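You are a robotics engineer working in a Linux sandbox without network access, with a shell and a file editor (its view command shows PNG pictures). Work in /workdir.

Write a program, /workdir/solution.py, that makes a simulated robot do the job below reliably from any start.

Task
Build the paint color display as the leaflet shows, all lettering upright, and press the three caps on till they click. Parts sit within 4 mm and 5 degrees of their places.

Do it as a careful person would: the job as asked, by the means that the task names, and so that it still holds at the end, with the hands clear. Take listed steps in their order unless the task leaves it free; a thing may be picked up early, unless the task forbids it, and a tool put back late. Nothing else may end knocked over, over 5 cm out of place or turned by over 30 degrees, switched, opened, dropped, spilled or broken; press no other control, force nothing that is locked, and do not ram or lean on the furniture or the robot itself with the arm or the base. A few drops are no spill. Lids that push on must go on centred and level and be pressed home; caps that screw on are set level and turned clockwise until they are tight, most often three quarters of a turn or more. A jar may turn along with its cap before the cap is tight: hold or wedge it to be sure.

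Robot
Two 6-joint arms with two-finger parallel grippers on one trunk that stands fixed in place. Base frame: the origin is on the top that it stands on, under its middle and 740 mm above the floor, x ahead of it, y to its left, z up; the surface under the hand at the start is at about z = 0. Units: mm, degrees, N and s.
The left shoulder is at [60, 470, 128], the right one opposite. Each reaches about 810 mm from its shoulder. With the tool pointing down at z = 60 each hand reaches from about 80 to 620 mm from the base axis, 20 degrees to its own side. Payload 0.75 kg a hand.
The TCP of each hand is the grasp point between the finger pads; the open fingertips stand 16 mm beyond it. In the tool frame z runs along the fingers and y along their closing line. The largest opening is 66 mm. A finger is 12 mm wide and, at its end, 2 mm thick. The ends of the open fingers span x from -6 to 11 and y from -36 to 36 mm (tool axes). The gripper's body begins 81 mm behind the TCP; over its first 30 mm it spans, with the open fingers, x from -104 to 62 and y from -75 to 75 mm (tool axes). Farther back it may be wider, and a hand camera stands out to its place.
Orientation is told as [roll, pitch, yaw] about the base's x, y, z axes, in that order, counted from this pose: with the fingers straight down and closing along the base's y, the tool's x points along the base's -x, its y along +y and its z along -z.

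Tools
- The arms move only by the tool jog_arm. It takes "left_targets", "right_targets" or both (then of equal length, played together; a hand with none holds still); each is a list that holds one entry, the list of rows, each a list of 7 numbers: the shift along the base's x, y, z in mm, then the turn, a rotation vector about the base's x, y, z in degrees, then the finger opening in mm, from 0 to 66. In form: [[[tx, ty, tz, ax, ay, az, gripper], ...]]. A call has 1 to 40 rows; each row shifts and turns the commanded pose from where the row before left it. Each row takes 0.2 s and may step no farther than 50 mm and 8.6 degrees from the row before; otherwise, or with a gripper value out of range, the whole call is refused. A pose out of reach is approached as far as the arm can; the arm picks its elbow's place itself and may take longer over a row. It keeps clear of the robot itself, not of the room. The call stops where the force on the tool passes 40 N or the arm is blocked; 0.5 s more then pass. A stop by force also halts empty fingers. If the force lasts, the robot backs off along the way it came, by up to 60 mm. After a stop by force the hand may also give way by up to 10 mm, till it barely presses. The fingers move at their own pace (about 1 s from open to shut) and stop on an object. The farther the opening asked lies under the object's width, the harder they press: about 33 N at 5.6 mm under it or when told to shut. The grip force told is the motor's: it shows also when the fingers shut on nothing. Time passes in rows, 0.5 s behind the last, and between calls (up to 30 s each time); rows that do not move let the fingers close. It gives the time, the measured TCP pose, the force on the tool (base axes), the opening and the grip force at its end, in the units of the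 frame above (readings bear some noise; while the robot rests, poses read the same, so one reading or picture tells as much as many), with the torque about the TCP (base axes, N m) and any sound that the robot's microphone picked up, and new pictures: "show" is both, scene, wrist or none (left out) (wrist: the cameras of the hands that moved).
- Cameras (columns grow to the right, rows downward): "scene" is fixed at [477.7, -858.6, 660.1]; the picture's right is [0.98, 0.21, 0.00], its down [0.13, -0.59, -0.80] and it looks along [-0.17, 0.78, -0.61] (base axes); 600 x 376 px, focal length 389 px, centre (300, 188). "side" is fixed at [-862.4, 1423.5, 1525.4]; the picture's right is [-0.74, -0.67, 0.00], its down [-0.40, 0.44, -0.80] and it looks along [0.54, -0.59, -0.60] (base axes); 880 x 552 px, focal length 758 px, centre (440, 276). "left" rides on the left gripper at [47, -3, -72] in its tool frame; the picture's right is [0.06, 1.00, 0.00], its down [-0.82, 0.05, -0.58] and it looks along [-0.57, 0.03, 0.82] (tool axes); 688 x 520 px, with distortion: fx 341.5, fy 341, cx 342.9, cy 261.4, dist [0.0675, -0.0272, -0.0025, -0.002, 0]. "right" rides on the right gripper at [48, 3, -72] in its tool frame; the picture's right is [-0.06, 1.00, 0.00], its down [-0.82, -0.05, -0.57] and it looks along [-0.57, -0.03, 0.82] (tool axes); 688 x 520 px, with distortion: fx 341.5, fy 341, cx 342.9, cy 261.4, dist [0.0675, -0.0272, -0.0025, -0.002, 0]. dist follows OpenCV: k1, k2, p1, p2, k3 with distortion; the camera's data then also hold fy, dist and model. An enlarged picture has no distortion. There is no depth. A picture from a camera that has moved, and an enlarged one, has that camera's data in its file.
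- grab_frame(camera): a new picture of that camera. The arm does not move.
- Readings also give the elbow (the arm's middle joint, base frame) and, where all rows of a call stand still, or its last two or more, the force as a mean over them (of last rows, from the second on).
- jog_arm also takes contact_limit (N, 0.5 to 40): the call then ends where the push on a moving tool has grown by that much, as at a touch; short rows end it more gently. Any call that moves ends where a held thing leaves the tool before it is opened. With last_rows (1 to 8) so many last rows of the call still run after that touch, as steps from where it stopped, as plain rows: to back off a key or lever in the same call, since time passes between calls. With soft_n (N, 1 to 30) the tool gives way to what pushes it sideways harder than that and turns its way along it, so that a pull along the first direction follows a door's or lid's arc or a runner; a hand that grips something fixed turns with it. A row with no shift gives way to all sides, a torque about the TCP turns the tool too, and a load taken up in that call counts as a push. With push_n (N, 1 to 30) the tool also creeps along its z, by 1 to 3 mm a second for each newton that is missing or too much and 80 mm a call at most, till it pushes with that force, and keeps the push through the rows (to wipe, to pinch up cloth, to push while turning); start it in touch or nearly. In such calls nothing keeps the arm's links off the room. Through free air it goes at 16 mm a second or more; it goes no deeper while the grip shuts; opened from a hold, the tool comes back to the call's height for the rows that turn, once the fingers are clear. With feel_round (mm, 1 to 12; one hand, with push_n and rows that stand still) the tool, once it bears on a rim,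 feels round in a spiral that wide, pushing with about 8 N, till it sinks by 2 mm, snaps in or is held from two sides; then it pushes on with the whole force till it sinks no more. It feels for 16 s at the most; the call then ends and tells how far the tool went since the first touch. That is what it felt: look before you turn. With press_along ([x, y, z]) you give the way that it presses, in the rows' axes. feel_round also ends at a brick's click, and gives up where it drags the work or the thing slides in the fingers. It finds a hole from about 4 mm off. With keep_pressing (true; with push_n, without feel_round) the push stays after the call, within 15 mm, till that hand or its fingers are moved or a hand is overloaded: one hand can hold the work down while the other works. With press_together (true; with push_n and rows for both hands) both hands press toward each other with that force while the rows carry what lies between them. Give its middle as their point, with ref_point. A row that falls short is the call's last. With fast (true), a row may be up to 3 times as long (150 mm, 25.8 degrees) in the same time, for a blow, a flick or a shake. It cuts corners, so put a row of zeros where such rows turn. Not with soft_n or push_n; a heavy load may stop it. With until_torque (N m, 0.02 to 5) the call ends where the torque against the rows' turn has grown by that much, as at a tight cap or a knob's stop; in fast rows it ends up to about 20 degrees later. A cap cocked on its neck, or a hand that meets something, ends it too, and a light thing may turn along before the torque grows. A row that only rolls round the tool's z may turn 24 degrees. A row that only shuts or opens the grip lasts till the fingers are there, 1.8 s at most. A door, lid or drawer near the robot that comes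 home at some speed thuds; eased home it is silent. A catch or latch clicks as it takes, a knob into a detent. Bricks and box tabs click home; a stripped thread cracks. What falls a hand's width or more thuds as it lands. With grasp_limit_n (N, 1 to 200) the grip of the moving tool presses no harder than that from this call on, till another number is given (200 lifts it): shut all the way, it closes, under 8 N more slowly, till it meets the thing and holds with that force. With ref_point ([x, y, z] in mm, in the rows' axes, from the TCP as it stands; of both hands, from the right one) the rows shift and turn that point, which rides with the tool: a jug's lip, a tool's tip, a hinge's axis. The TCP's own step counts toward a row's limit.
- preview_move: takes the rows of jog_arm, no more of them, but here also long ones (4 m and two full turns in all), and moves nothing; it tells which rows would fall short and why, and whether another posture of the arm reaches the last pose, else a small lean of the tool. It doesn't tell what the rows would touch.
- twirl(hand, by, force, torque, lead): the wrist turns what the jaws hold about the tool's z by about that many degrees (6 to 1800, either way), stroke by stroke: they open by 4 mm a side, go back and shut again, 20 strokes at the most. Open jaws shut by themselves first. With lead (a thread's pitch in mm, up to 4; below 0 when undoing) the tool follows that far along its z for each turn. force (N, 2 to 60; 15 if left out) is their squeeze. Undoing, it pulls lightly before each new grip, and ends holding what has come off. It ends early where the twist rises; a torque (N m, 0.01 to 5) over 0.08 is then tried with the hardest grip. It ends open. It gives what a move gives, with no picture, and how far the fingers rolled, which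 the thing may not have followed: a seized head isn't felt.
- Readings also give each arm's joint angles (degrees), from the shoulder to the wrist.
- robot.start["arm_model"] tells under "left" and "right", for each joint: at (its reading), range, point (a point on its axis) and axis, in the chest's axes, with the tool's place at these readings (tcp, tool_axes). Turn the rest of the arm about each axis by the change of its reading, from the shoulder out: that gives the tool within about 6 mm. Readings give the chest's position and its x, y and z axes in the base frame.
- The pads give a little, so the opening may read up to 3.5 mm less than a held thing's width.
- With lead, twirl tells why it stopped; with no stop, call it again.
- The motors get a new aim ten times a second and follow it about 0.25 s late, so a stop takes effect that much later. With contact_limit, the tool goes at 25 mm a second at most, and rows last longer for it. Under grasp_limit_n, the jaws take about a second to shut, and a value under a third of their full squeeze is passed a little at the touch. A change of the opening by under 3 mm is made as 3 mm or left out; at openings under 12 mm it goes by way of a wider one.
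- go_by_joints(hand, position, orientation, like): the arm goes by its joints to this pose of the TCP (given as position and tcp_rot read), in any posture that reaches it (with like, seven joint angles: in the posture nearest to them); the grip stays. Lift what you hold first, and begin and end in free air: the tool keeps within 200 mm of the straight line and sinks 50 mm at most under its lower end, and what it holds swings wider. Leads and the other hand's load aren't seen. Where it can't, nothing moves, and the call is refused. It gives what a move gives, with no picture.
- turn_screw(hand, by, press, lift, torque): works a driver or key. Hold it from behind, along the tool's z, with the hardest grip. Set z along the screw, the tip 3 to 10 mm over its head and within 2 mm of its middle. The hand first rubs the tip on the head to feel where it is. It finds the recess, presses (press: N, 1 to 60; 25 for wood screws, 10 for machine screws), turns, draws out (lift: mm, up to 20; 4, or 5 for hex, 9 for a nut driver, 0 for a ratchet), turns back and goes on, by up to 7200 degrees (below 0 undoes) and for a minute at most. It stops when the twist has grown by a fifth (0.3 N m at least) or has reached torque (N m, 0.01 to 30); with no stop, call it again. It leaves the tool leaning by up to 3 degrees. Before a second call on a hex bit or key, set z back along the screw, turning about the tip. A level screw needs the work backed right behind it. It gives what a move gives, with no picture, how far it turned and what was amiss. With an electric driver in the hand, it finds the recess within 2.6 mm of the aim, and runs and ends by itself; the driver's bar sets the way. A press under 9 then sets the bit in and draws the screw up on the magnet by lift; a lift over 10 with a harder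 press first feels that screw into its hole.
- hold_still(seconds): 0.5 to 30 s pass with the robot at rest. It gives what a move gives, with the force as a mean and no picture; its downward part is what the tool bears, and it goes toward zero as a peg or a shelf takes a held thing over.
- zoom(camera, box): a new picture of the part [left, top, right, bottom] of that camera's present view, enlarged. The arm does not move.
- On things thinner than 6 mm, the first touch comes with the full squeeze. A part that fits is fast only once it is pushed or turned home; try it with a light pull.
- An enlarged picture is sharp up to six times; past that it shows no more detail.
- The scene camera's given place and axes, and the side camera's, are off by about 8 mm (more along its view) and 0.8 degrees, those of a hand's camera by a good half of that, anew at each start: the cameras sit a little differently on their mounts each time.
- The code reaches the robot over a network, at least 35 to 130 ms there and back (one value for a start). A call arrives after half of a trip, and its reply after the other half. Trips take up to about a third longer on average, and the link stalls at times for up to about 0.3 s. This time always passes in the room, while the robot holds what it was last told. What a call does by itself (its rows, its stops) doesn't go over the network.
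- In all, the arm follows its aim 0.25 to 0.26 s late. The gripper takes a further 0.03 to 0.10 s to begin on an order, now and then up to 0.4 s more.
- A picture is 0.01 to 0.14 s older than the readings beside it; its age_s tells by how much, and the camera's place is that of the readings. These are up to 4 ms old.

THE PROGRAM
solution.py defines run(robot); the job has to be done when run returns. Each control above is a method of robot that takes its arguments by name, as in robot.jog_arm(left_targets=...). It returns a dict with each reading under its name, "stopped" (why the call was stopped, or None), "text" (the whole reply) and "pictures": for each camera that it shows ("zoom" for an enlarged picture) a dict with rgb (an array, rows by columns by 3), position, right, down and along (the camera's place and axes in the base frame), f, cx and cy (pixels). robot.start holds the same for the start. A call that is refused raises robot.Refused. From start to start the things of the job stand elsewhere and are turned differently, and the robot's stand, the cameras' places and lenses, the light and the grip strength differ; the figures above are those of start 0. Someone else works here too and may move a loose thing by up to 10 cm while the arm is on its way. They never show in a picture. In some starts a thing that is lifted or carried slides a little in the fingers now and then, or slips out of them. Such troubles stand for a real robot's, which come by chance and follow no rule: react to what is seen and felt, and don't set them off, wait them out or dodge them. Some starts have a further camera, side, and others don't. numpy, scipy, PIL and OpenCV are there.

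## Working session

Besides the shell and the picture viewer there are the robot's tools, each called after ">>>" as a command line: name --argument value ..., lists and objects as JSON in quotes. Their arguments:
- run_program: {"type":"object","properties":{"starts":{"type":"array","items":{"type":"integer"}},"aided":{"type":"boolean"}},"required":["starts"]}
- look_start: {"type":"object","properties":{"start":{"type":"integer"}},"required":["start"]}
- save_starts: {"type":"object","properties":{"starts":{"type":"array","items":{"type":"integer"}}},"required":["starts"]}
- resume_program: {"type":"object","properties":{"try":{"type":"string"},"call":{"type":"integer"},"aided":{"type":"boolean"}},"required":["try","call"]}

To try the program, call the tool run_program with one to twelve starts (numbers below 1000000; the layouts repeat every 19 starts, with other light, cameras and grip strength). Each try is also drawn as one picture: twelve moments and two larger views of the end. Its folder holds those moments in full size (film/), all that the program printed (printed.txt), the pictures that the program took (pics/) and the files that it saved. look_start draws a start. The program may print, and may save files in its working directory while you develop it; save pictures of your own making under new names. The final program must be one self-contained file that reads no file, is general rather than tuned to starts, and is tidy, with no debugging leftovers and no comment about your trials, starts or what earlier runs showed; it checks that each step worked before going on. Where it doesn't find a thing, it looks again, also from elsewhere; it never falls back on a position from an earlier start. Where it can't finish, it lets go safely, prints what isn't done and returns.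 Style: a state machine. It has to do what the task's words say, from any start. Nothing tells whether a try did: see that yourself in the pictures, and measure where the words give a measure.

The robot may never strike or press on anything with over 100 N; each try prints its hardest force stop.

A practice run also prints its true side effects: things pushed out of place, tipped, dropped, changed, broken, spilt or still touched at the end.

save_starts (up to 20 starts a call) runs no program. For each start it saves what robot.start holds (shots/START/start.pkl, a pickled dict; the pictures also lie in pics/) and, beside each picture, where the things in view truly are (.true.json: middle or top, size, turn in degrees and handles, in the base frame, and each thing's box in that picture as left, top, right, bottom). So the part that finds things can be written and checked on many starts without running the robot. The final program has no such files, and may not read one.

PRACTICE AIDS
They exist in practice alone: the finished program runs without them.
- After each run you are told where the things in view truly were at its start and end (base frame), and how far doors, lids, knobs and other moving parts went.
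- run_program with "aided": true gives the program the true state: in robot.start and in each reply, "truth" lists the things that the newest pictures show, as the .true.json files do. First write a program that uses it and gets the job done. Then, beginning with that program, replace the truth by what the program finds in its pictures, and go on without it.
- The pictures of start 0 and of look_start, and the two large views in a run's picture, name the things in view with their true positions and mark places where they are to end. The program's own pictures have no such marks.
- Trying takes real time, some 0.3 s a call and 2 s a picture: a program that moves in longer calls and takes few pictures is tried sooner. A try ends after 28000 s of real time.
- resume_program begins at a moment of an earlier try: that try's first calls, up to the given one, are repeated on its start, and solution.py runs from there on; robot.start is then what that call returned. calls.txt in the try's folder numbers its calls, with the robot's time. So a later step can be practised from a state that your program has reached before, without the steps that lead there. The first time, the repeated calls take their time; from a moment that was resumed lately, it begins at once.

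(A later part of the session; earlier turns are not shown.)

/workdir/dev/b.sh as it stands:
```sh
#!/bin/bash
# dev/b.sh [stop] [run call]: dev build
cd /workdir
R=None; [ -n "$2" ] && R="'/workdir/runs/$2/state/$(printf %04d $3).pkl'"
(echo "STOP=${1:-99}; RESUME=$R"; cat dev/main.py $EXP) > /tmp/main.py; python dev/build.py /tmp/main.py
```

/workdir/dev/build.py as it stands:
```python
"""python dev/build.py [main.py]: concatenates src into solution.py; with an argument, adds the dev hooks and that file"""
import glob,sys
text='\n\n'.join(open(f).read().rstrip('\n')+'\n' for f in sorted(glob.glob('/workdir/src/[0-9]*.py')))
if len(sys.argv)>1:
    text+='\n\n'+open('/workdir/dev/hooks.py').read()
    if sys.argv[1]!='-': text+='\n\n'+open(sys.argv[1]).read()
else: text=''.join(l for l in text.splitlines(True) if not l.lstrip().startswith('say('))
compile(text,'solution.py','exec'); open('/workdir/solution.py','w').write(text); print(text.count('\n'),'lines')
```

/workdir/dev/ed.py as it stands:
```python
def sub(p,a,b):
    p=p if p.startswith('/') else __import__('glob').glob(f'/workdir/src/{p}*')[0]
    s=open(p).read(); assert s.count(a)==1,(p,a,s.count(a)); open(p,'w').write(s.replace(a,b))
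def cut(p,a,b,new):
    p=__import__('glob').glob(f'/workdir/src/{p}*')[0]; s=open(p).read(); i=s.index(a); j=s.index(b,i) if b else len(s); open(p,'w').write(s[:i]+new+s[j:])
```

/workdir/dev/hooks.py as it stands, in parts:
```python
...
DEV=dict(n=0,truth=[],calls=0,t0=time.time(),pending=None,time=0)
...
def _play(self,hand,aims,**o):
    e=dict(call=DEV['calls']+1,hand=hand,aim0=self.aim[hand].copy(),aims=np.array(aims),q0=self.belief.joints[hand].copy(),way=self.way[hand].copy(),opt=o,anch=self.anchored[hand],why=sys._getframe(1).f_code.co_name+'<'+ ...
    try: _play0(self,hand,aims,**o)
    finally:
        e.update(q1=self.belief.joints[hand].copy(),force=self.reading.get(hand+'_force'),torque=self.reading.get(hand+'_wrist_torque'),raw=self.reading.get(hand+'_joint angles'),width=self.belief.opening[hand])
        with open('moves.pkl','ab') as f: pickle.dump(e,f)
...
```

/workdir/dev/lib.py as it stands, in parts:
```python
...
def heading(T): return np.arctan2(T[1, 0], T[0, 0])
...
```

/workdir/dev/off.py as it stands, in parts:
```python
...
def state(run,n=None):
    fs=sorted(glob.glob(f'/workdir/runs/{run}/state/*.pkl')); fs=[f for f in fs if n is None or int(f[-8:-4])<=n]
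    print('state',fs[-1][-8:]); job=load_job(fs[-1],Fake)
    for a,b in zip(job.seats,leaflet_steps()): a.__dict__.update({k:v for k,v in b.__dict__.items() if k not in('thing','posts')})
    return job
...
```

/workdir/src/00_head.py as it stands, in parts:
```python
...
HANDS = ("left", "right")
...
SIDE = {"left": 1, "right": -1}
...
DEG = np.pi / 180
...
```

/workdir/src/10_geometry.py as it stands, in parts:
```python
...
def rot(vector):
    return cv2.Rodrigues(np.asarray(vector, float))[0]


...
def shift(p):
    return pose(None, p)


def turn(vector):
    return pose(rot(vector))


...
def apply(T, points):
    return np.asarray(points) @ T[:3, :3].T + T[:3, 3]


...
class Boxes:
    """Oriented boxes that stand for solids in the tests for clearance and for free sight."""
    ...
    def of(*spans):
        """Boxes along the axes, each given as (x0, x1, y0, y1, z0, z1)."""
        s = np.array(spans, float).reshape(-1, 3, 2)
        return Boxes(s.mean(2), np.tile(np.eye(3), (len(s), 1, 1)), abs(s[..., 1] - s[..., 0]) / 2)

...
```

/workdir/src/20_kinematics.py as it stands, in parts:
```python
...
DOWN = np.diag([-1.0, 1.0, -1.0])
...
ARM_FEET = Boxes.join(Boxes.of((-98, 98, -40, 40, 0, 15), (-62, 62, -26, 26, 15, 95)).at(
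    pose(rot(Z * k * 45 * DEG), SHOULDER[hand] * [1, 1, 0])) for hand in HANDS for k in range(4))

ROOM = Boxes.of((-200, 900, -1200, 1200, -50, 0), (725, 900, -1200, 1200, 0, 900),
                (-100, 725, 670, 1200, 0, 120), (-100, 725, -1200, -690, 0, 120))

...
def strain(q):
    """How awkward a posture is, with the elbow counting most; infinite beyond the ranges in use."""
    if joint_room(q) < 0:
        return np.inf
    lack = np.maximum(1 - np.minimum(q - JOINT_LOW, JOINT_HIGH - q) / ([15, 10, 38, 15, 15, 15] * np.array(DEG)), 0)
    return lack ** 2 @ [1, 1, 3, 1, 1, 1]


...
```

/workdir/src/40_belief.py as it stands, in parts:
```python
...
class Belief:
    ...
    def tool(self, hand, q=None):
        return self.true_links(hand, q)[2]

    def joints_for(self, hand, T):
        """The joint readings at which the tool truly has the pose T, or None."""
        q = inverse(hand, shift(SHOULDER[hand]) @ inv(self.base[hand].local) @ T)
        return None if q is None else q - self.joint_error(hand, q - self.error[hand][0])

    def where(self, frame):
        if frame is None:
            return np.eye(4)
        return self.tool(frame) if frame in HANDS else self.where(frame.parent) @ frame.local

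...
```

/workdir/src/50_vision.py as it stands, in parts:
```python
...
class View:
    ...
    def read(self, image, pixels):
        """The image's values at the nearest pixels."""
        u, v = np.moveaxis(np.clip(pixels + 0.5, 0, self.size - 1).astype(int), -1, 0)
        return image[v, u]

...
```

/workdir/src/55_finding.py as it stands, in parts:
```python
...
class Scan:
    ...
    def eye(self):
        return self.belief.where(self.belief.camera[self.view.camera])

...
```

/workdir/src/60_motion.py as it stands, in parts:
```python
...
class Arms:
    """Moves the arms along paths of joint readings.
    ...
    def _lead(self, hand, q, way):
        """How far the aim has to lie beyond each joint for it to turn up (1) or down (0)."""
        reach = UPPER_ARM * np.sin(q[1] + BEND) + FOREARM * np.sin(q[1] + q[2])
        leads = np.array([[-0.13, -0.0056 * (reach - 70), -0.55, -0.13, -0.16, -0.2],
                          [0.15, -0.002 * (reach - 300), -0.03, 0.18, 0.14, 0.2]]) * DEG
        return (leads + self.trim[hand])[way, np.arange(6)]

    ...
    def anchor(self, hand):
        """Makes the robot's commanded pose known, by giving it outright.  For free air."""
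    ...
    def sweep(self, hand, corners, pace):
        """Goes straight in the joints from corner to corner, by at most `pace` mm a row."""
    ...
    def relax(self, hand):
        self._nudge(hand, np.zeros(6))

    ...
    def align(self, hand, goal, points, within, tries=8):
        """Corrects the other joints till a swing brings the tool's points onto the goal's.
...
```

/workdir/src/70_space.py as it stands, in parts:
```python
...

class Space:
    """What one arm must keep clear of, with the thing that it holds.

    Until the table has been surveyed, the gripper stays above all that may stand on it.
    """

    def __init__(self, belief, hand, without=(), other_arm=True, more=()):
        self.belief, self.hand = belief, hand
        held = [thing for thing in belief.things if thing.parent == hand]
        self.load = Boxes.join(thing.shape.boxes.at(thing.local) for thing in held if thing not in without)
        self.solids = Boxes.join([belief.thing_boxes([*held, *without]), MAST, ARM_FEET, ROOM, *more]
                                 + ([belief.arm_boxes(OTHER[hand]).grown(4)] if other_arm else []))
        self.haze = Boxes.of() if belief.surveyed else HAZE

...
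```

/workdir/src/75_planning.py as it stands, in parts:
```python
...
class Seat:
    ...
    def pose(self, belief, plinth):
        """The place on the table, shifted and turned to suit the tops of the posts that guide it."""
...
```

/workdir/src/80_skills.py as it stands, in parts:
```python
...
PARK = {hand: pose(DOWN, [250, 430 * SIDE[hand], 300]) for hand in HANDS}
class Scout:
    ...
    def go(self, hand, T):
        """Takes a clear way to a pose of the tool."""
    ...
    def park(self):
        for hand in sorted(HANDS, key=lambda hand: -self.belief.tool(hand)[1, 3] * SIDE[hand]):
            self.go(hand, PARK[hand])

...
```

```bash
cd /workdir; cat src/00_head.py src/30_shapes.py; cat dev/main.py; cat dev/lib.py | head -70
```

```text
"""Builds the paint color display with two arms.

The readings of the arms are some millimetres and degrees off, so one Kalman filter holds the
errors of arms and cameras together with the poses of all things.  It is fed by fitting the
edges of the things' known shapes to pictures.  A state machine (class Job) takes the leaflet's
steps in their order: find the part, plan a grip, pick, hand over if need be, align under the
other hand's camera, insert, and check.  Lengths are in mm, angles in radians.
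"""
import collections
import functools
import heapq
import itertools

import cv2
import numpy as np

HANDS = ("left", "right")
OTHER = {"left": "right", "right": "left"}
SIDE = {"left": 1, "right": -1}
X, Y, Z = np.eye(3)
DEG = np.pi / 180
OPEN = 66.0


class Setback(Exception):
    """A step did not work out; the state machine decides how to go on."""
# ---------------------------------------------------------------------------- shapes of the things

class Shape:
    """A thing's boxes, its straight edges, and the point clouds of its round pieces."""

    def __init__(self, size):
        self.size = np.array(size, float)
        self.spans, self.slanted, self.edges, self.rounds = [], [], [], []
        self.mark = None

    def boxes(self):
        return Boxes.join([Boxes.of(*self.spans), *self.slanted])

    def skin(self):
        """Points spread over the surface, with normals as long as the area that each stands for."""
        rng, boxes, count = np.random.default_rng(0), self.mark or self.boxes, 240
        areas = 4 * boxes.half.prod(1)[:, None] / boxes.half
        k, face = np.divmod(rng.choice(areas.size, count, p=areas.ravel() / areas.sum()), 3)
        normals = np.eye(3)[face] * (1 if self.mark else rng.choice([-1, 1], (count, 1)))
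        points = np.where(normals, normals, rng.uniform(-1, 1, (count, 3))) * np.maximum(boxes.half[k] - 0.5, 0)
        points, normals = ((boxes.axes[k] @ v[..., None])[..., 0] for v in (points, normals))
        if not self.edges:
            normals = unit(points)
            points = normals * (self.size / 2 - 1)
        return boxes.centre[k] + points, normals * 2 * areas.sum() / count

    def solid(self, *span):
        self.spans.append(span)
        return self

    def edge(self, start, end, normal, other_normal, bevel=0.0, doubt=0.1):
        self.edges.append(np.r_[start, end, normal, other_normal, bevel, doubt])
        return self

    def block(self, *span, bevels=(0.0, 0.0, 0.0), foot_doubt=0.5):
        """A box with the bevels of its foot, upright and top edges; shadows blur those at the foot."""
        ends = np.reshape(span, (3, 2)).astype(float)
        for along, i, j in itertools.product(range(3), (0, 1), (0, 1)):
            a, b = (along + 1) % 3, (along + 2) % 3
            start, end = ends[:, 0].copy(), ends[:, 1].copy()
            start[a] = end[a] = ends[a, i]
            start[b] = end[b] = ends[b, j]
            level = int(start[2] == ends[2, 1]) + int(end[2] == ends[2, 1])
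            self.edge(start, end, np.eye(3)[a] * (2 * i - 1), np.eye(3)[b] * (2 * j - 1),
                      bevels[level], 0.1 if level else foot_doubt)
        return self.solid(*span)

    def rim(self, corners, normal=Z, doubt=0.5):
        for start, end in zip(corners, np.roll(corners, -1, 0)):
            self.edge(start, end, normal, normal, 0.0, doubt)
        return self

    def slot(self, x, y, z, length, width):
        return self.rim(np.array([(x + a * length / 2, y + b * width / 2, z)
                                  for a, b in ((-1, -1), (1, -1), (1, 1), (-1, 1))]))

    def lathe(self, profile):
        """A convex piece turned about z from (radius, z) pairs."""
        angles = np.arange(32) * np.pi / 16
        self.rounds.append(np.array([(r * np.cos(a), r * np.sin(a), z) for r, z in profile for a in angles]))
        return self

    def outline(self, eye, pitch):
        """Points, about `pitch` apart, on the edges that face the eye.

        Each row holds the point, the edge's direction, the way out of the silhouette (zero on
        an inner edge), the edge's number and its doubt in mm.
        """
        rows = []
        for number, edge in enumerate(self.edges):
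            start, end, n1, n2 = edge[:12].reshape(4, 3)
            sight = unit(eye - (start + end) / 2)
            facing = (n1 @ sight > 0.03, n2 @ sight > 0.03)
            if not any(facing):
                continue
            along, out, inset = unit(end - start), np.zeros(3), (n1 + n2) / 2
            if not all(facing):
                out = unit(np.cross(along, sight))
                out *= np.sign(out @ inset)
                inset = n2 if out @ n1 > out @ n2 else n1
            count = int(np.clip(np.linalg.norm(end - start) / pitch, 1, 40))
            points = start + np.outer((np.arange(count) + 1) / (count + 1), end - start) - inset * edge[12]
            rows.append(np.c_[points, np.tile(np.r_[along, out, number, edge[13]], (count, 1))])
        for number, cloud in enumerate(self.rounds):
            sight = unit(cloud.mean(0) - eye)
            across = np.linalg.svd(sight[None])[2][1:]
            flat = (cloud - eye) @ across.T / ((cloud - eye) @ sight)[:, None] * 1000
            hull = cloud[cv2.convexHull(flat.astype(np.float32), returnPoints=False).ravel()]
            hull = np.vstack([hull, hull[:1]])
            way = np.r_[0, np.cumsum(np.linalg.norm(np.diff(hull @ across.T, axis=0), axis=1))]
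            count = int(np.clip(2 * way[-1] / pitch, 16, 48))
            stations = (np.arange(count)[:, None] + [0.2, 0.5, 0.8]) * way[-1] / count
            before, points, after = np.array([np.interp(stations, way, c) for c in hull.T]).transpose(2, 1, 0)
            along = unit((after - before) @ across.T @ across)
            out = np.cross(along, sight)
            out *= np.sign(((points - cloud.mean(0)) * out).sum(1))[:, None]
            numbers = len(self.edges) + 4 * number + np.arange(count) * 4 // count
            rows.append(np.c_[points, along, out, numbers, np.full(count, 0.15)])
        return np.vstack(rows) if rows else np.zeros((0, 11))


# Origins lie in the middle of each thing, with x along its length and z up.
POST_PITCH, POST_ROW, SLOT_ROW, SLOT_DEPTH, PLINTH_TOP = 100.0, 14.0, -32.0, 12.0, 17.0
TENON, POST_BODY, PIN = 23.0, 130.0, 23.0
POST_FOOT = TENON - 88.0
POST_TOP = POST_FOOT + POST_BODY
HOLDER_PITCH, HOLDER_ROW, HOLDER_TOP = 66.0, 24.0, 14.4
TRAY_SLOTS = [(108.0 * i, 42.0 * j) for i in (-0.5, 0.5) for j in (-1.5, -0.5, 0.5, 1.5)]
TRAY_FLOOR = 6.0
SHEET, PLAN_HEIGHT = turn(X * 60 * DEG), 43.5


def plank_shape(length, thickness, height, bevels):
    return Shape((length, thickness, height)).block(
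        -length / 2, length / 2, -thickness / 2, thickness / 2, -height / 2, height / 2, bevels=bevels, foot_doubt=0.3)


def plinth_shape():
    shape = Shape((270, 100, 34)).block(-135, 135, -50, 50, -17, 17, foot_doubt=1.0)
    for k in (-1, 0, 1):
        shape.slot(k * POST_PITCH, POST_ROW, 16.2, 18.6, 12.6)
    return shape.slot(0, SLOT_ROW, 16.2, 122, 9.6)


def holder_shape():
    shape = Shape((190, 100, 2 * HOLDER_TOP)).block(-95, 95, -50, 50, -HOLDER_TOP, HOLDER_TOP, foot_doubt=1.0)
    return shape.slot(0, -28, HOLDER_TOP - 0.8, 122, 9.6)


def tray_shape():
    shape = Shape((220, 164, 16)).block(-110, 110, -82, 82, -8, 8, foot_doubt=1.0)
    for x, y in TRAY_SLOTS:
        shape.slot(x, y, 7.2, 90.4, 11.2)
    return shape


def post_shape():
    shape = Shape((24, 22, 176))
    shape.block(-12, 12, -11, -5.7, POST_FOOT, POST_TOP, bevels=(0.2, 0.2, 0.2), foot_doubt=0.3)
    shape.block(-12, 12, 5.7, 11, POST_FOOT, POST_TOP, bevels=(0.2, 0.2, 0.2), foot_doubt=0.3)
    shape.edges = [edge for edge in shape.edges if 11 in abs(edge[[1, 4]])]
    shape.solid(-5.5, 5.5, -5.7, 5.7, POST_FOOT, POST_TOP)
    shape.block(-9, 9, -6, 6, -88, POST_FOOT, bevels=(1.8, 0.0, 0.0))
    shape.solid(-3.5, 3.5, -3.5, 3.5, POST_TOP, 88)
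    return shape.lathe([(4, POST_TOP), (4, 82), (3, 86), (1.5, 88)])


def rail_shape():
    return Shape((240, 28, 12)).block(-120, 120, -14, 14, -6, 6, foot_doubt=0.3)


def cap_shape():
    return Shape((23, 23, 23)).solid(-10, 10, -10, 10, -11.5, 11.5).lathe(
        [(9, -11.5), (11.5, -7.4), (11.5, 3.5), (8.6, 9.3), (3.5, 11.5)])


def leaflet_shape():
    """The sheet on its easel, from the middle of its dark plan view, by which it is found."""
    shape = Shape((138, 25, 44))
    for x0, x1, y0, y1 in ((-336, 84, -44.7, 257.3), (-69, 69, -25.2, 25.2)):
        corners = apply(SHEET, [(x0, y0, 0), (x1, y0, 0), (x1, y1, 0), (x0, y1, 0)])
        shape.rim(corners, SHEET[:3, 2], doubt=1.0)
    shape.solid(-336, 84, -18, 168, -PLAN_HEIGHT, 4 - PLAN_HEIGHT)
    for z in np.arange(0, 201, 40):
        shape.solid(-326, 74, z * 0.577 + 6, 163, z - 40, z)
    shape.slanted.append(Boxes.of((-336, 84, -44.7, 257.3, -4, -0.5)).at(SHEET))
    shape.mark = Boxes.of((-69, 69, -25.2, 25.2, -0.1, 0.1)).at(SHEET)
    return shape


def fingers_shape():
    """The edges of the open fingers that stand out in their own hand's picture."""
    shape = Shape((12, 66, 60))
    for mirror, (start, end, out) in itertools.product(np.array([(1, 1, 1), (1, -1, 1)]), (
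            ((-3.77, 33.34, 14), (-19.9, 37.92, -30), -X), ((-2, 33.44, 16.56), (6.5, 33.44, 16.56), Z - Y),
            ((7.71, 34.33, 14), (13.32, 47.6, -15), X))):
        shape.edge(start * mirror, end * mirror, -Z, Z + 0.3 * out * mirror)
    return shape


SHAPES = {"plinth": plinth_shape(), "holder": holder_shape(), "tray": tray_shape(), "leaflet": leaflet_shape(),
          "post": post_shape(), "rail": rail_shape(), "cap": cap_shape(), "fingers": fingers_shape(),
          "slat": plank_shape(88, 10, 32, (0.8, 0.5, 0.8)), "sign": plank_shape(120, 8, 32, (1.0, 0.0, 1.4))}
def gd(h):
    if h is None: return ''
    g=h.grip; T=g.tool@PAD; z=T[:3,2]
    return f"{h.hand[0].upper()}{'E' if abs(g.tool[2,1])>.7 else ''}x{T[0,3]:.0f}p{np.degrees(np.arccos(min(1,abs(z[1] if abs(g.tool[2,1])>.7 else z[2])))):.0f}{'' if np.allclose(h.skew,np.eye(4)) else 'skew'}{'tight' if h.spare<SPARE else ''}"
def truth_line(job):
    b=job.belief; pl=[t for t in DEV['truth'] if t['name']=='display plinth']
    if not pl: return
    P=inv(pose(rot(Z*pl[0]['yaw']*DEG),pl[0]['centre'])); out=[]
    for t in DEV['truth']:
        p=apply(P,t['centre'])
        if t is not pl[0] and abs(p[0])<135 and abs(p[1])<50: out.append(f"{t['name'].split()[0]}{np.round(p).astype(int).tolist()}y{(t['yaw']-pl[0]['yaw']+90)%180-90:.0f}t{t.get('tilt',0)}".replace(' ',''))
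    say('TRUTH plinth',pl[0]['centre'],pl[0]['yaw'],*out)
def _state(name):
    f=getattr(Job,name)
    @functools.wraps(f)
    def g(self):
        flush_overlay(); n=sum(s.thing is not None for s in self.seats); p=self.plan
        if name=='choose' and n!=DEV.get('n_done'): truth_line(self); DEV['n_done']=n
        if n>=STOP and name=='choose': return None
        if name=='look_ahead': say('FOUND',[t.name for t in self.belief.things if not t.known],{t.name:round(v) for t,v in self.worker.eyes.fronts.items()},[t.name for t in self.worker.eyes.unread])
        if name!='choose': say('STATE',name,n,self.seat and self.seat.name,*[t.name+'?' for t in self.strays],*([p.thing.name,f'{p.cost:.1f}',gd(p.first),p.way,gd(p.second)] if name in('pick','insert','hand_over','set_down') else []),f'cpu {time.process_time():.0f}')
        if name not in('survey','choose'): save_job(self)
        return f(self)
    setattr(Job,name,g)
for _n in [n for n,f in vars(Job).items() if callable(f) and n not in('run','__init__') and not n.startswith('_')]: _state(_n)
def run(robot):
    robot=Wrap(robot)
    try:
        if RESUME:
            job=load_job(RESUME,robot); DEV['calls']=int(RESUME[-8:-4])
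            for a,b in zip(job.seats,leaflet_steps()): a.__dict__.update({k:v for k,v in b.__dict__.items() if k not in('thing','posts')})
        else: job=Job(robot)
        experiment(job) if 'experiment' in globals() else job.run()
    except Exception:
        import traceback; print(traceback.format_exc())
    flush_overlay(); say('END',f"{time.time()-DEV['t0']:.0f}s wall"); print(' '*2500)
"""loads the src modules as one namespace, plus drawing helpers"""
import glob,pickle,sys,time
for _f in sorted(glob.glob('/workdir/src/[0-9]*.py')): exec(compile(open(_f).read(),_f,'exec'))
from PIL import Image
np.set_printoptions(precision=2,suppress=True,linewidth=200)
def montage(ims,out='/tmp/m.png',cols=2,rot180=True,maxw=1600):
    h=max(i.shape[0] for i in ims);w=max(i.shape[1] for i in ims);rows=(len(ims)+cols-1)//cols
    W=np.zeros((h*rows,w*cols,3),np.uint8)
    for k,i in enumerate(ims):
        if rot180:i=i[::-1,::-1]
        W[k//cols*h:k//cols*h+i.shape[0],k%cols*w:k%cols*w+i.shape[1]]=i
    if W.shape[1]>maxw: W=cv2.resize(W,None,fx=maxw/W.shape[1],fy=maxw/W.shape[1],interpolation=cv2.INTER_AREA)
    Image.fromarray(W).save(out)
def bright(v,g=1.3): return np.clip(v.rgb*g,0,255).astype(np.uint8)
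def draw_fit(im,f,s=1):
    if f.count>=10 and hasattr(f,'match') and len(f.match)==len(f.pixels):
        for u,m in zip(f.pixels,f.match): cv2.circle(im,tuple(np.round((u+.5)*s-.5).astype(int)),1,(0,255,0) if m>.4 else (255,0,0),-1)
def draw_boxes(im,v,B,col=(255,255,0)):
    S=np.array(list(itertools.product((-1,1),repeat=3)))
    for c,R,h in zip(B.centre,B.axes,B.half):
        P=c+(S*h)@R.T
        for i in range(8):
            for b in(1,2,4):
                if not i&b and P[i,2]>5 and P[i|b,2]>5:
                    cv2.line(im,*[tuple(np.clip(np.round(v.pixels(P[k])),-9999,9999).astype(int)) for k in(i,i|b)],col,1)
KIND={'display plinth':'plinth','grooved post':'post','top rail':'rail','china post cap':'cap','title sign':'sign'}
def kind_of(t): return KIND.get(t['name'],'slat' if 'slat' in t['name'] else None)
def truth_pose(t):
    R=rot(Z*t['yaw']*DEG)
    if t.get('tilt',0)>60: R=R@rot(X*np.pi/2)
    return pose(R,t['centre'])
def start_of(s):
    return pickle.load(open(f'/workdir/shots/{s%19}/start.pkl','rb'))
def plot(series,w=520,h=400,title=''):
    im=np.full((h,w,3),255,np.uint8); A=np.vstack(series); lo,hi=A.min(0),A.max(0); hi=np.maximum(hi,lo+1e-9)
    f=lambda p:(int(30+(p[0]-lo[0])/(hi[0]-lo[0])*(w-45)),int(h-20-(p[1]-lo[1])/(hi[1]-lo[1])*(h-45)))
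    for S,c in zip(series,itertools.cycle([(0,0,255),(255,0,0),(0,150,0),(0,0,0),(200,120,0)])):
        for p,q in zip(S,S[1:]): cv2.line(im,f(p),f(q),c,1)
        for p in S: cv2.circle(im,f(p),2,c,-1)
    cv2.putText(im,f'{title} x {lo[0]:.2f}..{hi[0]:.2f} y {lo[1]:.2f}..{hi[1]:.2f}',(5,14),0,.45,(0,0,0)); return im
import re,json
def truth_of(s):
    out=[];cur=None
    for l in open('/workdir/dev/truth.txt'):
        if l.startswith('start'): cur=int(l.split()[1]); continue
        if cur==s%19:
            m=re.match(r'\s*(.*?)\s+\[(.*?)\] \[(.*?)\] yaw (\S+) tilt (\S+)',l)
            out.append(dict(name=m[1],centre=np.array(eval(m[2])),yaw=float(m[4]),tilt=float(m[5])))
    return out
def load_belief(path,s):
    d=pickle.load(open(path,'rb')); st=start_of(s)
    st=dict(st); st['pictures']={k:v for k,v in st['pictures'].items() if k in d['frames']['camera']}
    if 'side' in d['frames']['camera'] and 'side' not in st['pictures']: st['pictures']['side']=start_of(0)['pictures']['side']
    b=Belief(st)
    for n,k,known,parent,local in d['things']: b.add(n,k)
    for t,(n,k,known,parent,local) in zip(b.things,d['things']):
        t.known,t.local=known,local; t.parent=parent if parent is None or parent in HANDS else b.things[parent]
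    b.P,b.error,b.joints,b.opening,b.mount=d['P'],d['error'],d['joints'],d['opening'],d['mount']
    for k,v in d['frames'].items():
        for n,l in v.items(): getattr(b,k)[n].local=l
    b.surveyed=True
    return b
def heading(T): return np.arctan2(T[1, 0], T[0, 0])
def moves(run):
    out=[]
    with open(f'/workdir/runs/{run}/moves.pkl','rb') as f:
        while True:
            try: out.append(pickle.load(f))
            except EOFError: return out
```

```bash
cd /workdir; cat dev/hooks.py; cat dev/off.py; cat dev/st.sh dev/log.sh; grep -n leaflet dev/truth.txt | cut -c1-150; grep -n "def \|^class " src/10_geometry.py src/50_vision.py src/55_finding.py
```

```text
# ======== development hooks (never in the final program)
import pickle,time,os,json,sys
np.set_printoptions(precision=2,suppress=True,linewidth=200)
KEEP=True
DEV=dict(n=0,truth=[],calls=0,t0=time.time(),pending=None,time=0)
def say(*a): print(f"[{DEV['calls']} {DEV['time']:.0f}s]",*a,flush=True)
class Wrap:
    def __init__(s,r): s._r=r; s.start=r.start; s.Refused=r.Refused; DEV['truth']=r.start.get('truth') or []
    def __getattr__(s,n):
        f=getattr(s._r,n)
        def g(**k):
            DEV['calls']+=1; r=f(**k); DEV['time']=r.get('time_s',DEV['time'])
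            if r.get('truth'): DEV['truth']=r['truth']
            for key in r:
                if 'sound' in key or 'heard' in key: say('SOUND',key,r[key])
            if r.get('stopped'): say('STOPPED',r['stopped'])
            return r
        return g
def flush_overlay():
    p=DEV['pending']
    if not p: return
    if p.get('raw') and KEEP:
        os.makedirs('raw',exist_ok=True); v=p['view']; pickle.dump((v.camera,v.f,v.centre,cv2.imencode('.jpg',v.rgb,[1,97])[1],p['raw']),open(f"raw/{p['n']:04d}.pkl",'wb'))
    DEV['pending']=None; im=np.clip(p['view'].rgb*1.25,0,255).astype(np.uint8); txt=[]
    for name,px,m,ok,t in p['fits']:
        for u,k in zip(px,m): cv2.circle(im,tuple(np.round(u).astype(int)),1,((0,255,0) if ok else (0,200,255)) if k>.4 else (255,0,0),-1)
        txt.append(t)
    if p['view'].camera in HANDS: im=np.ascontiguousarray(im[::-1,::-1])
    cv2.putText(im,f"{p['n']} {p['view'].camera}",(4,16),0,.6,(255,0,255),2)
    os.makedirs('ov',exist_ok=True); cv2.imwrite(f"ov/{p['n']:04d}.jpg",im[...,::-1],[1,88])
    say(f"  pic{p['n']} {p['view'].camera} f{p['view'].f:.0f}",' '.join(txt))
_scan0=Eyes._scan
def _scan(self,view):
    flush_overlay(); DEV['pending']=dict(view=view,n=DEV['calls'],fits=[]); return _scan0(self,view)
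Eyes._scan=_scan
def note_fit(f,ok):
    p=DEV['pending']
    if p and f.view is p['view'] and hasattr(f,'match') and len(f.match)==len(f.pixels):
        d=untwist(inv(f.expected)@f.pose)
        if p['view'].f>400: p.setdefault('raw',[]).append((f.thing.name,f.thing.kind,f.pose,f.support,ok,(f.screens.centre,f.screens.axes,f.screens.half)))
        p['fits'].append((f.thing.name,f.pixels,f.match,ok,f"{'' if ok else '!'}{f.thing.name}:{f.support:.2f}/{f.surprise:.1f}"+(f"/{np.linalg.norm(d[:3]):.1f}mm" if f.thing.kind!='fingers' else '')))
_acc0=Fit.accept
def _acc(f): note_fit(f,True); _acc0(f)
Fit.accept=_acc
_run0=Fit.run
def _run(f,start=None):
    DEV.setdefault('last',f); return _run0(f,start)
Fit.run=_run
_track0=Eyes.track
def _track(self,scan,thing,*a,**k):
    DEV.pop('last',None); r=_track0(self,scan,thing,*a,**k)
    if r is False: note_fit(DEV['last'],False)
    return r
Eyes.track=_track
def dump_belief(b,name):
    d=dict(P=b.P,error=b.error,joints=b.joints,opening=b.opening,mount=b.mount,
        frames={k:{n:f.local for n,f in getattr(b,k).items()} for k in('base','camera','fingers')},
        things=[(t.name,t.kind,t.known,t.parent if t.parent is None or t.parent in HANDS else b.things.index(t.parent),t.local) for t in b.things])
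    pickle.dump(d,open(name,'wb'))
def save_job(job):
    """pickles the job's whole state for a resume at this call"""
    sk=job.worker; os.makedirs('state',exist_ok=True); sh={id(v):k for k,v in SHAPES.items()}
    class P(pickle.Pickler):
        def persistent_id(s,o):
            if o is job.robot: return 'robot'
            if id(o) in sh: return 'shape:'+sh[id(o)]
            if o is sk.eyes.frames: return 'frames'
            if o is sk.arms.reading: return 'reading'
            if isinstance(o,type) and o.__name__ in CLASSES: return 'class:'+o.__name__
    def flat(o): return o
    d=dict(job=job,frames={c:dict(f=v.f,centre=v.centre,size=v.size,valid=np.packbits(v.valid)) for c,v in sk.eyes.frames.items()})
    P(open(f"state/{DEV['calls']:04d}.pkl",'wb')).dump(d)
CLASSES={'Job','Worker','Belief','Frame','Arms','Eyes','Seat','Plan','Hold','Grip','Boxes'}
def load_job(path,robot):
    frames={}
    class U(pickle.Unpickler):
        def persistent_load(s,k):
            return robot if k=='robot' else frames if k=='frames' else robot.start if k=='reading' else SHAPES[k[6:]] if k.startswith('shape') else globals()[k[6:]]
    d=U(open(path,'rb')).load()
    for c,v in d['frames'].items():
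        w=View.__new__(View); w.camera,w.f,w.centre,w.size=c,v['f'],v['centre'],v['size']; w.valid=np.unpackbits(v['valid'])[:w.size.prod()].reshape(w.size[::-1])>0; frames[c]=w
    return d['job']
MOVES=[]
_play0=Arms._play
def _play(self,hand,aims,**o):
    e=dict(call=DEV['calls']+1,hand=hand,aim0=self.aim[hand].copy(),aims=np.array(aims),q0=self.belief.joints[hand].copy(),way=self.way[hand].copy(),opt=o,anch=self.anchored[hand],why=sys._getframe(1).f_code.co_name+'<'+sys._getframe(2).f_code.co_name,trim=self.trim[hand].copy(),grip=self.grip[hand])
    try: _play0(self,hand,aims,**o)
    finally:
        e.update(q1=self.belief.joints[hand].copy(),force=self.reading.get(hand+'_force'),torque=self.reading.get(hand+'_wrist_torque'),raw=self.reading.get(hand+'_joint angles'),width=self.belief.opening[hand])
        with open('moves.pkl','ab') as f: pickle.dump(e,f)
Arms._play=_play
"""offline access to a saved job state: job=state('025_start31',159)"""
exec(open('/workdir/dev/lib.py').read())
import os
def say(*a): print(*a)
_h=open('/workdir/dev/hooks.py').read(); exec(_h[_h.index('CLASSES='):])
_m=open('/workdir/dev/main.py').read(); exec(_m[:_m.index('def truth_line')])
class Fake:
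    start={}
    class Refused(Exception): pass
def state(run,n=None):
    fs=sorted(glob.glob(f'/workdir/runs/{run}/state/*.pkl')); fs=[f for f in fs if n is None or int(f[-8:-4])<=n]
    print('state',fs[-1][-8:]); job=load_job(fs[-1],Fake)
    for a,b in zip(job.seats,leaflet_steps()): a.__dict__.update({k:v for k,v in b.__dict__.items() if k not in('thing','posts')})
    return job
def nearest(b,hand,q=None,opening=None):
    q=b.joints[hand] if q is None else q; opening=b.opening[hand] if opening is None else opening
    up,fo,to=b.true_links(hand,q)[:3]; parts=dict(upper=UPPER_BOX.at(up),fore=FORE_BOX.at(fo),palm=PALM.at(to),fingers=finger_boxes(opening).at(to))
    for t in b.things:
        if t.parent==hand: parts['load']=t.shape.boxes.at(to@t.local)
    obs={t.name+str(k):t.shape.boxes.at(b.where(t)) for k,t in enumerate(b.things) if t.known and t.parent!=hand}; obs.update(mast=MAST,feet=ARM_FEET,room=ROOM,other=b.arm_boxes(OTHER[hand]).grown(4))
    r=[(round(p.gap(o),1),pn,on) for pn,p in parts.items() for on,o in obs.items()]+[(round(p.gap(parts['upper']),1),pn,'upper') for pn,p in parts.items() if pn in('palm','fingers','load')]
    return [(float(a),x,y) for a,x,y in sorted(r)[:3]]
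#!/bin/bash
# dev/st.sh run [tail]: the states, setbacks and checks only
grep -v '^ *$' /workdir/runs/$1/printed.txt | grep -vE '\]   pic|TRUTH|among [0-9]|SOUND|down: ' | sed -E 's/ cpu [0-9]*//; s/ [0-9]*s\]/]/; s/  */ /g; s/STATE //; s/seen: depth/dep/; s/aligned/al/' | cut -c1-${3:-130} | tail -${2:-40}
#!/bin/bash
# dev/log.sh run [from-pattern] [width]
sed -n "/${2:-STATE choose}/,\$p" /workdir/runs/$1/printed.txt | grep -v '^ *$' | sed 's/ cpu [0-9]*//; s/ [0-9]*s\]/]/; s/  */ /g' | cut -c1-${3:-200}
src/10_geometry.py:3:def rot(vector):
src/10_geometry.py:7:def unrot(R):
src/10_geometry.py:16:def unit(v):
src/10_geometry.py:20:def pose(R=None, p=(0, 0, 0)):
src/10_geometry.py:28:def shift(p):
src/10_geometry.py:32:def turn(vector):
src/10_geometry.py:36:def inv(T):
src/10_geometry.py:40:def apply(T, points):
src/10_geometry.py:44:def twist(x):
src/10_geometry.py:49:def untwist(T):
src/10_geometry.py:53:def adjoint(T):
src/10_geometry.py:61:def apart(A, B):
src/10_geometry.py:67:def about_face(T):
src/10_geometry.py:72:def spread(mm, degrees):
src/10_geometry.py:77:class Boxes:
src/10_geometry.py:80:    def __init__(self, centre, axes, half):
src/10_geometry.py:84:    def of(*spans):
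src/10_geometry.py:90:    def join(groups):
src/10_geometry.py:95:    def at(self, T):
src/10_geometry.py:98:    def grown(self, margin):
src/10_geometry.py:101:    def reach(self):
src/10_geometry.py:104:    def gap(self, other, most=30.0):
src/10_geometry.py:124:    def hide(self, eye, points, slack=1.0):
src/50_vision.py:3:class View:
src/50_vision.py:6:    def __init__(self, camera, picture):
src/50_vision.py:23:    def pixels(self, points):
src/50_vision.py:27:    def rays(self, pixels):
src/50_vision.py:31:    def read(self, image, pixels):
src/50_vision.py:36:    def steps(self, pixels, normals, reach, count):
src/50_vision.py:52:class Fit:
src/50_vision.py:55:    def __init__(self, scan, thing, slack=0.0):
src/50_vision.py:65:    def _sample(self):
src/50_vision.py:90:    def _likeness(self, offsets):
src/50_vision.py:97:    def _search(self, covariance, starts, rng):
src/50_vision.py:126:    def vagueness(self):
src/50_vision.py:130:    def run(self, start=None):
src/50_vision.py:146:    def surprise(self):
src/50_vision.py:152:    def posterior(self):
src/50_vision.py:156:    def merit(self):
src/50_vision.py:159:    def accept(self):
src/55_finding.py:25:def in_own_axes(covariance, T):
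src/55_finding.py:31:def table_tint(belief, view):
src/55_finding.py:47:class Scan:
src/55_finding.py:50:    def __init__(self, belief, view, table):
src/55_finding.py:59:    def eye(self):
src/55_finding.py:62:    def _mask(self, colours):
src/55_finding.py:65:    def mask(self, thing):
src/55_finding.py:68:    def _cover(self, shape, poses, votes):
src/55_finding.py:78:    def fill(self, thing, T):
src/55_finding.py:89:    def lettering(self, thing):
src/55_finding.py:108:    def candidates(self, thing):
src/55_finding.py:130:    def _climb(self, thing, rest, places, votes, rng):
```

```bash
cd /workdir; ls runs | tr '\n' ' ' | cut -c1-1500; cat > /tmp/a.py <<'E'
exec(open('/workdir/dev/off.py').read())
import io,contextlib
seen={}
for r in sorted(glob.glob('runs/*/state')):
    run=r.split('/')[1]; s=int(run.split('start')[1])
    try:
        with contextlib.redirect_stdout(io.StringIO()): job=state(run)
    except Exception as e: continue
    L=[t for t in job.belief.things if t.kind=='leaflet'][0]; T=job.belief.where(L)
    if L.known: seen[s%19]=(run,np.round(T[:3,3]),round(np.degrees(heading(T)),1),np.round(apply(T,[(-336,168,0),(84,168,0)])[:,:2]).tolist())
for k in sorted(seen): print(k,*seen[k])
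E
python /tmp/a.py; ls dev; sed -n 1,24p src/55_finding.py
```

```text
002_start1 003_start0 004_start0 005_start0 005_start19 005_start38 006_start0 007_start3 008_start1 008_start104 008_start12 008_start13 008_start15 008_start16 008_start218 008_start5 008_start6 008_start8 009_start4 010_start4 011_start4 012_start4 013_start4 014_start12 014_start9 015_start10 015_start12 016_start4 017_start4 018_start18 019_start18 020_start18 021_start18 022_start18 023_start18 024_start12 024_start15 024_start16 024_start5 025_start24 025_start31 025_start34 025_start35 026_start34 027_start43 027_start44 027_start45 027_start50 027_start51 027_start54 028_start43 028_start45 028_start50 028_start51 029_start51 030_start51 
5 027_start43 [ 566. -251.   44.] -90.7 [[738.0, 83.0], [733.0, -337.0]]
6 027_start44 [ 546. -167.   45.] -92.0 [[726.0, 162.0], [711.0, -257.0]]
7 027_start45 [ 477. -199.   44.] -89.9 [[644.0, 137.0], [645.0, -283.0]]
12 027_start50 [ 552. -220.   44.] -88.0 [[709.0, 122.0], [723.0, -298.0]]
13 027_start51 [ 468. -182.   44.] -90.2 [[637.0, 154.0], [635.0, -266.0]]
15 026_start34 [570. -75.  44.] -89.1 [[732.0, 263.0], [739.0, -156.0]]
16 027_start54 [ 528. -115.   44.] -89.5 [[694.0, 223.0], [697.0, -197.0]]
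__pycache__
b.sh
bel
build.py
cal1.pkl
cmp.py
ed.py
fit0.py
hooks.py
kin.py
lib.py
log.sh
main.py
mkbel.py
mont.py
off.py
ov.py
pfit.py
st.sh
tplan.py
truth.txt
xlib.py
# ---------------------------------------------------------------------------- finding things by colour

# Log ratios red/green and blue/green and log brightness, against the table's: means, deviations.
COLOURS = {"table": (0.0, 0.0, -0.1, 0.022, 0.025, 0.25), "red": (0.72, 0.06, -0.7, 0.17, 0.05, 0.35),
           "black": (-0.07, 0.16, -1.1, 0.05, 0.08, 0.35), "orange": (0.5, -0.58, -0.45, 0.07, 0.11, 0.35),
           "blue": (-0.43, 0.4, -0.45, 0.12, 0.08, 0.35), "yellow": (0.1, -0.78, -0.3, 0.05, 0.16, 0.35),
           "green": (-0.38, -0.28, -0.5, 0.1, 0.07, 0.35), "white": (-0.07, 0.11, 0.2, 0.025, 0.03, 0.3),
           "pink": (0.28, 0.21, -0.05, 0.06, 0.045, 0.35), "cream": (-0.01, -0.095, 0.05, 0.022, 0.033, 0.33),
           "pale": (0.09, -0.135, -0.05, 0.025, 0.03, 0.27), "dark": (0.19, -0.1, -0.75, 0.08, 0.12, 0.33)}
PAINT = {"leaflet": ["dark"], "tray": ["pale", "cream"], "holder": ["pale", "cream"], "plinth": ["dark"],
         "post": ["dark"], "rail": ["dark"], "sign": ["cream"], "cap": ["white"], "fingers": ["black"]}

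# The ways in which each kind can rest on the table, and how closely it then keeps to them.
FLAT, HALF_TURN = turn(X * 90 * DEG), turn(Z * np.pi)
RESTS = {"leaflet": [shift(Z * PLAN_HEIGHT)], "tray": [shift(Z * 8)], "holder": [shift(Z * HOLDER_TOP)],
         "plinth": [shift(Z * 17)], "rail": [shift(Z * 6)], "cap": [shift(Z * 11.5)],
         "post": [shift(Z * 88), shift(Z * 11) @ FLAT, shift(Z * 12) @ turn(Y * 90 * DEG)],
         "slat": [shift(Z * 18), shift(Z * 5) @ FLAT], "sign": [shift(Z * 20), shift(Z * 6) @ FLAT]}
LEVEL, PROPPED = spread([60, 60, 0.3], [0.1, 0.1, 30]), spread([60, 60, 7], [3, 3, 30])
RESTING = {"slat": PROPPED, "sign": PROPPED, "post": PROPPED, "cap": spread([60, 60, 0.5], 0.1)}
SOLITARY, LETTERED = ("slat", "sign", "cap"), ("slat", "sign")
ZONE = np.array([[-20, -640], [700, 640]])
```

```bash
cd /workdir; cp -r src /tmp/src_ctx6; cat > /tmp/e.py <<'E'
exec(open('/workdir/dev/ed.py').read())
# ---- wall
sub('20','''ROOM = Boxes.of((-200, 900, -1200, 1200, -50, 0), (725, 900, -1200, 1200, 0, 900),
                (-100, 725, 670, 1200, 0, 120), (-100, 725, -1200, -690, 0, 120))''',
'''TABLE = Boxes.of((-200, 900, -1200, 1200, -50, 0), (-100, 900, 670, 1200, 0, 120), (-100, 900, -1200, -690, 0, 120))''')
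sub('70','''

class Space:''','''

def wall(belief):
    """The wall stands right behind the leaflet."""
    leaflet = next(thing for thing in belief.things if thing.kind == "leaflet")
    x = apply(leaflet.local, [(-336, 174, 0), (84, 174, 0)])[:, 0].max() if leaflet.known else 635.0
    return Boxes.of((x, 1000, -1200, 1200, 0, 900))


class Space:''')
sub('70','MAST, ARM_FEET, ROOM, *more]','MAST, ARM_FEET, TABLE, wall(belief), *more]')
sub('/workdir/dev/off.py','room=ROOM','room=TABLE,wall=wall(b)')
E
python /tmp/e.py; grep -n "ROOM" src/* dev/*.py; cat dev/tplan.py; cat /tmp/exp.py | head -40
```

```text
exec(open('/workdir/dev/lib.py').read())
def say(*a): pass
def gd(g):
    T=g.tool@PAD; z=T[:3,2]
    return f"{'E' if g.width==32 else ''}x{T[0,3]:.0f}p{np.degrees(np.arcsin(np.clip(np.hypot(z[0],z[1]) if g.width!=32 else abs(z[0]),0,1))):.0f}"
for s in map(int,sys.argv[1:]):
    b=load_belief(f'/workdir/dev/bel/{s}.pkl',s); pl=b.things[0]; out=[]; t0=time.time()
    for seat in leaflet_steps():
        cands=[t for t in b.things if t.known and t.name==seat.name and t.parent is not pl]
        if not cands: continue
        p=min((Planner(b,pl,t).plan(seat) for t in cands),key=lambda p:p.cost); seat.thing=p.thing
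        if p.cost==np.inf: out.append(f'{seat.name}:NONE({len(Planner(b,pl,p.thing).picks())})')
        else:
            last=p.second or p.first; h=Planner(b,pl,p.thing).placing(seat,last.hand,last.grip)[2]
            out.append(f"{seat.name}:{p.cost:.1f}{p.first.hand[0].upper()}{gd(p.first.grip)}"+(f">{p.way}>{last.hand[0].upper()}{gd(last.grip)}" if p.second else '')+(f"h{h:.0f}" if h else ''))
        b.put(p.thing,pl,seat.place,spread(.5,.5))
    print(s,f'{time.time()-t0:.0f}s',' '.join(out),flush=True)
def experiment(job):
    w=job.worker; b=job.belief; arms=w.arms; hand='right'; R=job.robot
    np.set_printoptions(formatter={'float':lambda x:f'{x:5.2f}' if abs(x)>.004 else '    .'})
    w.park()
    T=pose(rot(Z*90*DEG)@rot(Y*-15*DEG)@DOWN,[330,-60,260]); q=b.joints_for(hand,T)
    arms.anchor(hand); arms.sweep(hand,[q],40); arms.relax(hand)
    a0=arms.aim[hand].copy(); q0=b.joints[hand].copy(); E=np.eye(6)*DEG
    print('a0-q0',(a0-q0)/DEG)
    def show(t): r=arms.reading; print(t,'q',(b.joints[hand]-q0)/DEG,r['right_position'])
    for j,amp in ((4,.8),(3,.8),(4,.4)):
        for v in list(np.arange(0,1.05,.1))+list(np.arange(.9,-.05,-.15)):
            a=a0+E[j]*v
            arms._play(hand,[a+E[1]*amp,a-E[1]*amp,a,a]); show(f'j{j} w{amp} {v:.2f}')
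    for big in (1.5,3):
        for k in range(6):
            v=.05*k
            arms._play(hand,[a0-E[4]*big]*3+[a0+E[4]*v]*3); show(f'run {big} {v:.2f}')
```

```bash
cd /workdir; cat > /tmp/exp.py <<'E'
VAR=dict(w=0.0)
def _nudge(self, hand, change, extra=0.0):
    here = self.belief.joints[hand]
    self.way[hand] = np.where(change == 0, self.way[hand], change > 0).astype(int)
    middle = (self._lead(hand, here, np.zeros(6, int)) + self._lead(hand, here, np.ones(6, int))) / 2
    aim = here + np.where(change == 0, middle, change + self._lead(hand, here, self.way[hand]) + extra)
    E=np.eye(6)[1]*DEG*VAR['w']*(-1 if change[1]>0 else 1)
    if VAR['w']==0: rows=[(aim + self.aim[hand]) / 2, aim, aim]
    elif change[1]==0: rows=[aim+E,aim-E,aim,aim]
    else: rows=[aim,aim+E,aim,aim]
    self._play(hand, rows)
    VAR.setdefault('log',[]).append((VAR['w'],change/DEG,(self.belief.joints[hand]-here)/DEG,np.array(extra)/DEG*np.ones(6)))
Arms._nudge=_nudge
def experiment(job):
    w=job.worker; b=job.belief; arms=w.arms; rng=np.random.default_rng(int(os.getcwd().split('start')[1]))
    w.park(); out=[]
    pts=np.array([(-44,0,27),(44,0,27.)])
    for rep in range(8):
        hand=HANDS[rep%2]
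        while True:
            T=pose(rot(Z*(90*SIDE[hand]*rng.choice([1,-1])+rng.normal(0,10))*DEG)@rot(Y*rng.uniform(-35,35)*DEG)@DOWN,[rng.uniform(230,400),rng.uniform(-90,90),190]); q=b.joints_for(hand,T)
            if strain(q)<1.5: break
        arms.anchor(hand); arms.sweep(hand,[b.joints_for(hand,shift(Z*60)@T) if b.joints_for(hand,shift(Z*60)@T) is not None else q],40);arms.sweep(hand,[q],20); arms.relax(hand)
        for k in range(9):
            VAR['w']=(0,.8,.4)[k%3]
            goal=shift(rng.normal(0,2.5,3))@T@turn(rng.normal(0,.7,3)*DEG); n0=DEV['calls']; misses=[]
            level=apply(b.tool(hand),pts)[:,2].mean()
            miss=arms.align(hand,goal,pts,0.5,tries=14)
            out.append((VAR['w'],DEV['calls']-n0,round(miss,2)))
        w.go(hand,PARK[hand])
    for v in (0,.8,.4): print(v,[(n,float(m)) for a,n,m in out if a==v])
    pickle.dump(VAR['log'],open('nudges.pkl','wb'))
E
EXP=/tmp/exp.py dev/b.sh
```

```text
2491 lines
```

>>> run_program --starts '[44,50]'

```text
start 44: the program ran to its end; ended at 1128 s after 760 calls; force stops 0; side effects: none; picture: runs/031_start44/film.png
truly, at the start (base frame, mm): display plinth middle [390.0, -74.0, 17.0], turned -91.0 degrees; title sign middle [225.0, -69.0, 28.0], turned 15.0 degrees; top rail middle [198.0, -36.0, 6.0], turned -66.0 degrees; grooved post middle [456.0, -276.0, 93.0], turned -91.0 degrees; grooved post middle [454.0, -342.0, 93.0], turned -91.0 degrees; grooved post middle [453.0, -408.0, 93.0], turned -91.0 degrees; red sample slat middle [480.0, 199.0, 16.0], turned 70.0 degrees; orange sample slat middle [365.0, 428.0, 16.0], turned 100.0 degrees; yellow sample slat middle [492.0, 314.0, 16.0], turned -75.0 degrees; white sample slat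 middle [214.0, 131.0, 16.0], turned -14.0 degrees; black sample slat middle [488.0, 431.0, 16.0], turned -141.0 degrees; blue sample slat middle [109.0, 173.0, 16.0], turned -47.0 degrees; green sample slat middle [387.0, 112.0, 16.0], turned -24.0 degrees; pink sample slat middle [204.0, 350.0, 16.0], turned 80.0 degrees; china post cap middle [636.0, -331.0, 12.0], turned 18.0 degrees; china post cap middle [112.0, -189.0, 12.0], turned 97.0 degrees
truly, at the end (base frame, mm): display plinth middle [390.0, -74.0, 17.0], turned -91.0 degrees; title sign middle [225.0, -69.0, 28.0], turned 15.0 degrees; top rail middle [198.0, -36.0, 6.0], turned -66.0 degrees; grooved post middle [456.0, -276.0, 93.0], turned -91.0 degrees; grooved post middle [454.0, -342.0, 93.0], turned -91.0 degrees; grooved post middle [453.0, -408.0, 93.0], turned -91.0 degrees; red sample slat middle [480.0, 199.0, 16.0], turned 70.0 degrees; orange sample slat middle [365.0, 428.0, 16.0], turned 100.0 degrees; yellow sample slat middle [492.0, 314.0, 16.0], turned -75.0 degrees; white sample slat middle [214.0, 131.0, 16.0], turned -14.0 degrees; black sample slat middle [488.0, 431.0, 16.0], turned -141.0 degrees; blue sample slat middle [109.0, 173.0, 16.0], turned -47.0 degrees; green sample slat middle [387.0, 112.0, 16.0], turned -24.0 degrees; pink sample slat middle [204.0, 350.0, 16.0], turned 80.0 degrees; china post cap middle [636.0, -331.0, 12.0], turned 18.0 degrees; china post cap middle [112.0, -189.0, 12.0], turned 97.0 degrees

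start 50: the program ran to its end; ended at 904 s after 584 calls; force stops 0; side effects: none; picture: runs/031_start50/film.png
truly, at the start (base frame, mm): display plinth middle [413.0, -84.0, 17.0], turned 88.0 degrees; title sign middle [277.0, -97.0, 28.0], turned 162.0 degrees; top rail middle [268.0, -132.0, 6.0], turned 90.0 degrees; grooved post middle [320.0, -309.0, 93.0], turned -90.0 degrees; grooved post middle [320.0, -375.0, 93.0], turned -90.0 degrees; grooved post middle [320.0, -441.0, 93.0], turned -90.0 degrees; red sample slat middle [240.0, 190.0, 16.0], turned 72.0 degrees; orange sample slat middle [135.0, 304.0, 16.0], turned 175.0 degrees; yellow sample slat middle [452.0, 91.0, 5.0], turned 13.0 degrees; white sample slat middle [292.0, 274.0, 22.0], turned -90.0 degrees; black sample slat middle [139.0, 159.0, 16.0], turned 96.0 degrees; blue sample slat middle [489.0, 363.0, 16.0], turned -30.0 degrees; green sample slat middle [253.0, 55.0, 16.0], turned 137.0 degrees; pink sample slat middle [552.0, 231.0, 16.0], turned 76.0 degrees; china post cap middle [129.0, -13.0, 12.0], turned -100.0 degrees; china post cap middle [518.0, -428.0, 12.0], turned -20.0 degrees
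truly, at the end (base frame, mm): display plinth middle [413.0, -84.0, 17.0], turned 88.0 degrees; title sign middle [277.0, -97.0, 28.0], turned 162.0 degrees; top rail middle [268.0, -132.0, 6.0], turned 90.0 degrees; grooved post middle [320.0, -309.0, 93.0], turned -90.0 degrees; grooved post middle [320.0, -375.0, 93.0], turned -90.0 degrees; grooved post middle [320.0, -441.0, 93.0], turned -90.0 degrees; red sample slat middle [240.0, 190.0, 16.0], turned 72.0 degrees; orange sample slat middle [135.0, 304.0, 16.0], turned 175.0 degrees; yellow sample slat middle [452.0, 91.0, 5.0], turned 13.0 degrees; white sample slat middle [292.0, 274.0, 22.0], turned -90.0 degrees; black sample slat middle [139.0, 159.0, 16.0], turned 96.0 degrees; blue sample slat middle [489.0, 363.0, 16.0], turned -30.0 degrees; green sample slat middle [253.0, 55.0, 16.0], turned 137.0 degrees; pink sample slat middle [552.0, 231.0, 16.0], turned 76.0 degrees; china post cap middle [129.0, -13.0, 12.0], turned -100.0 degrees; china post cap middle [518.0, -428.0, 12.0], turned -20.0 degrees
```

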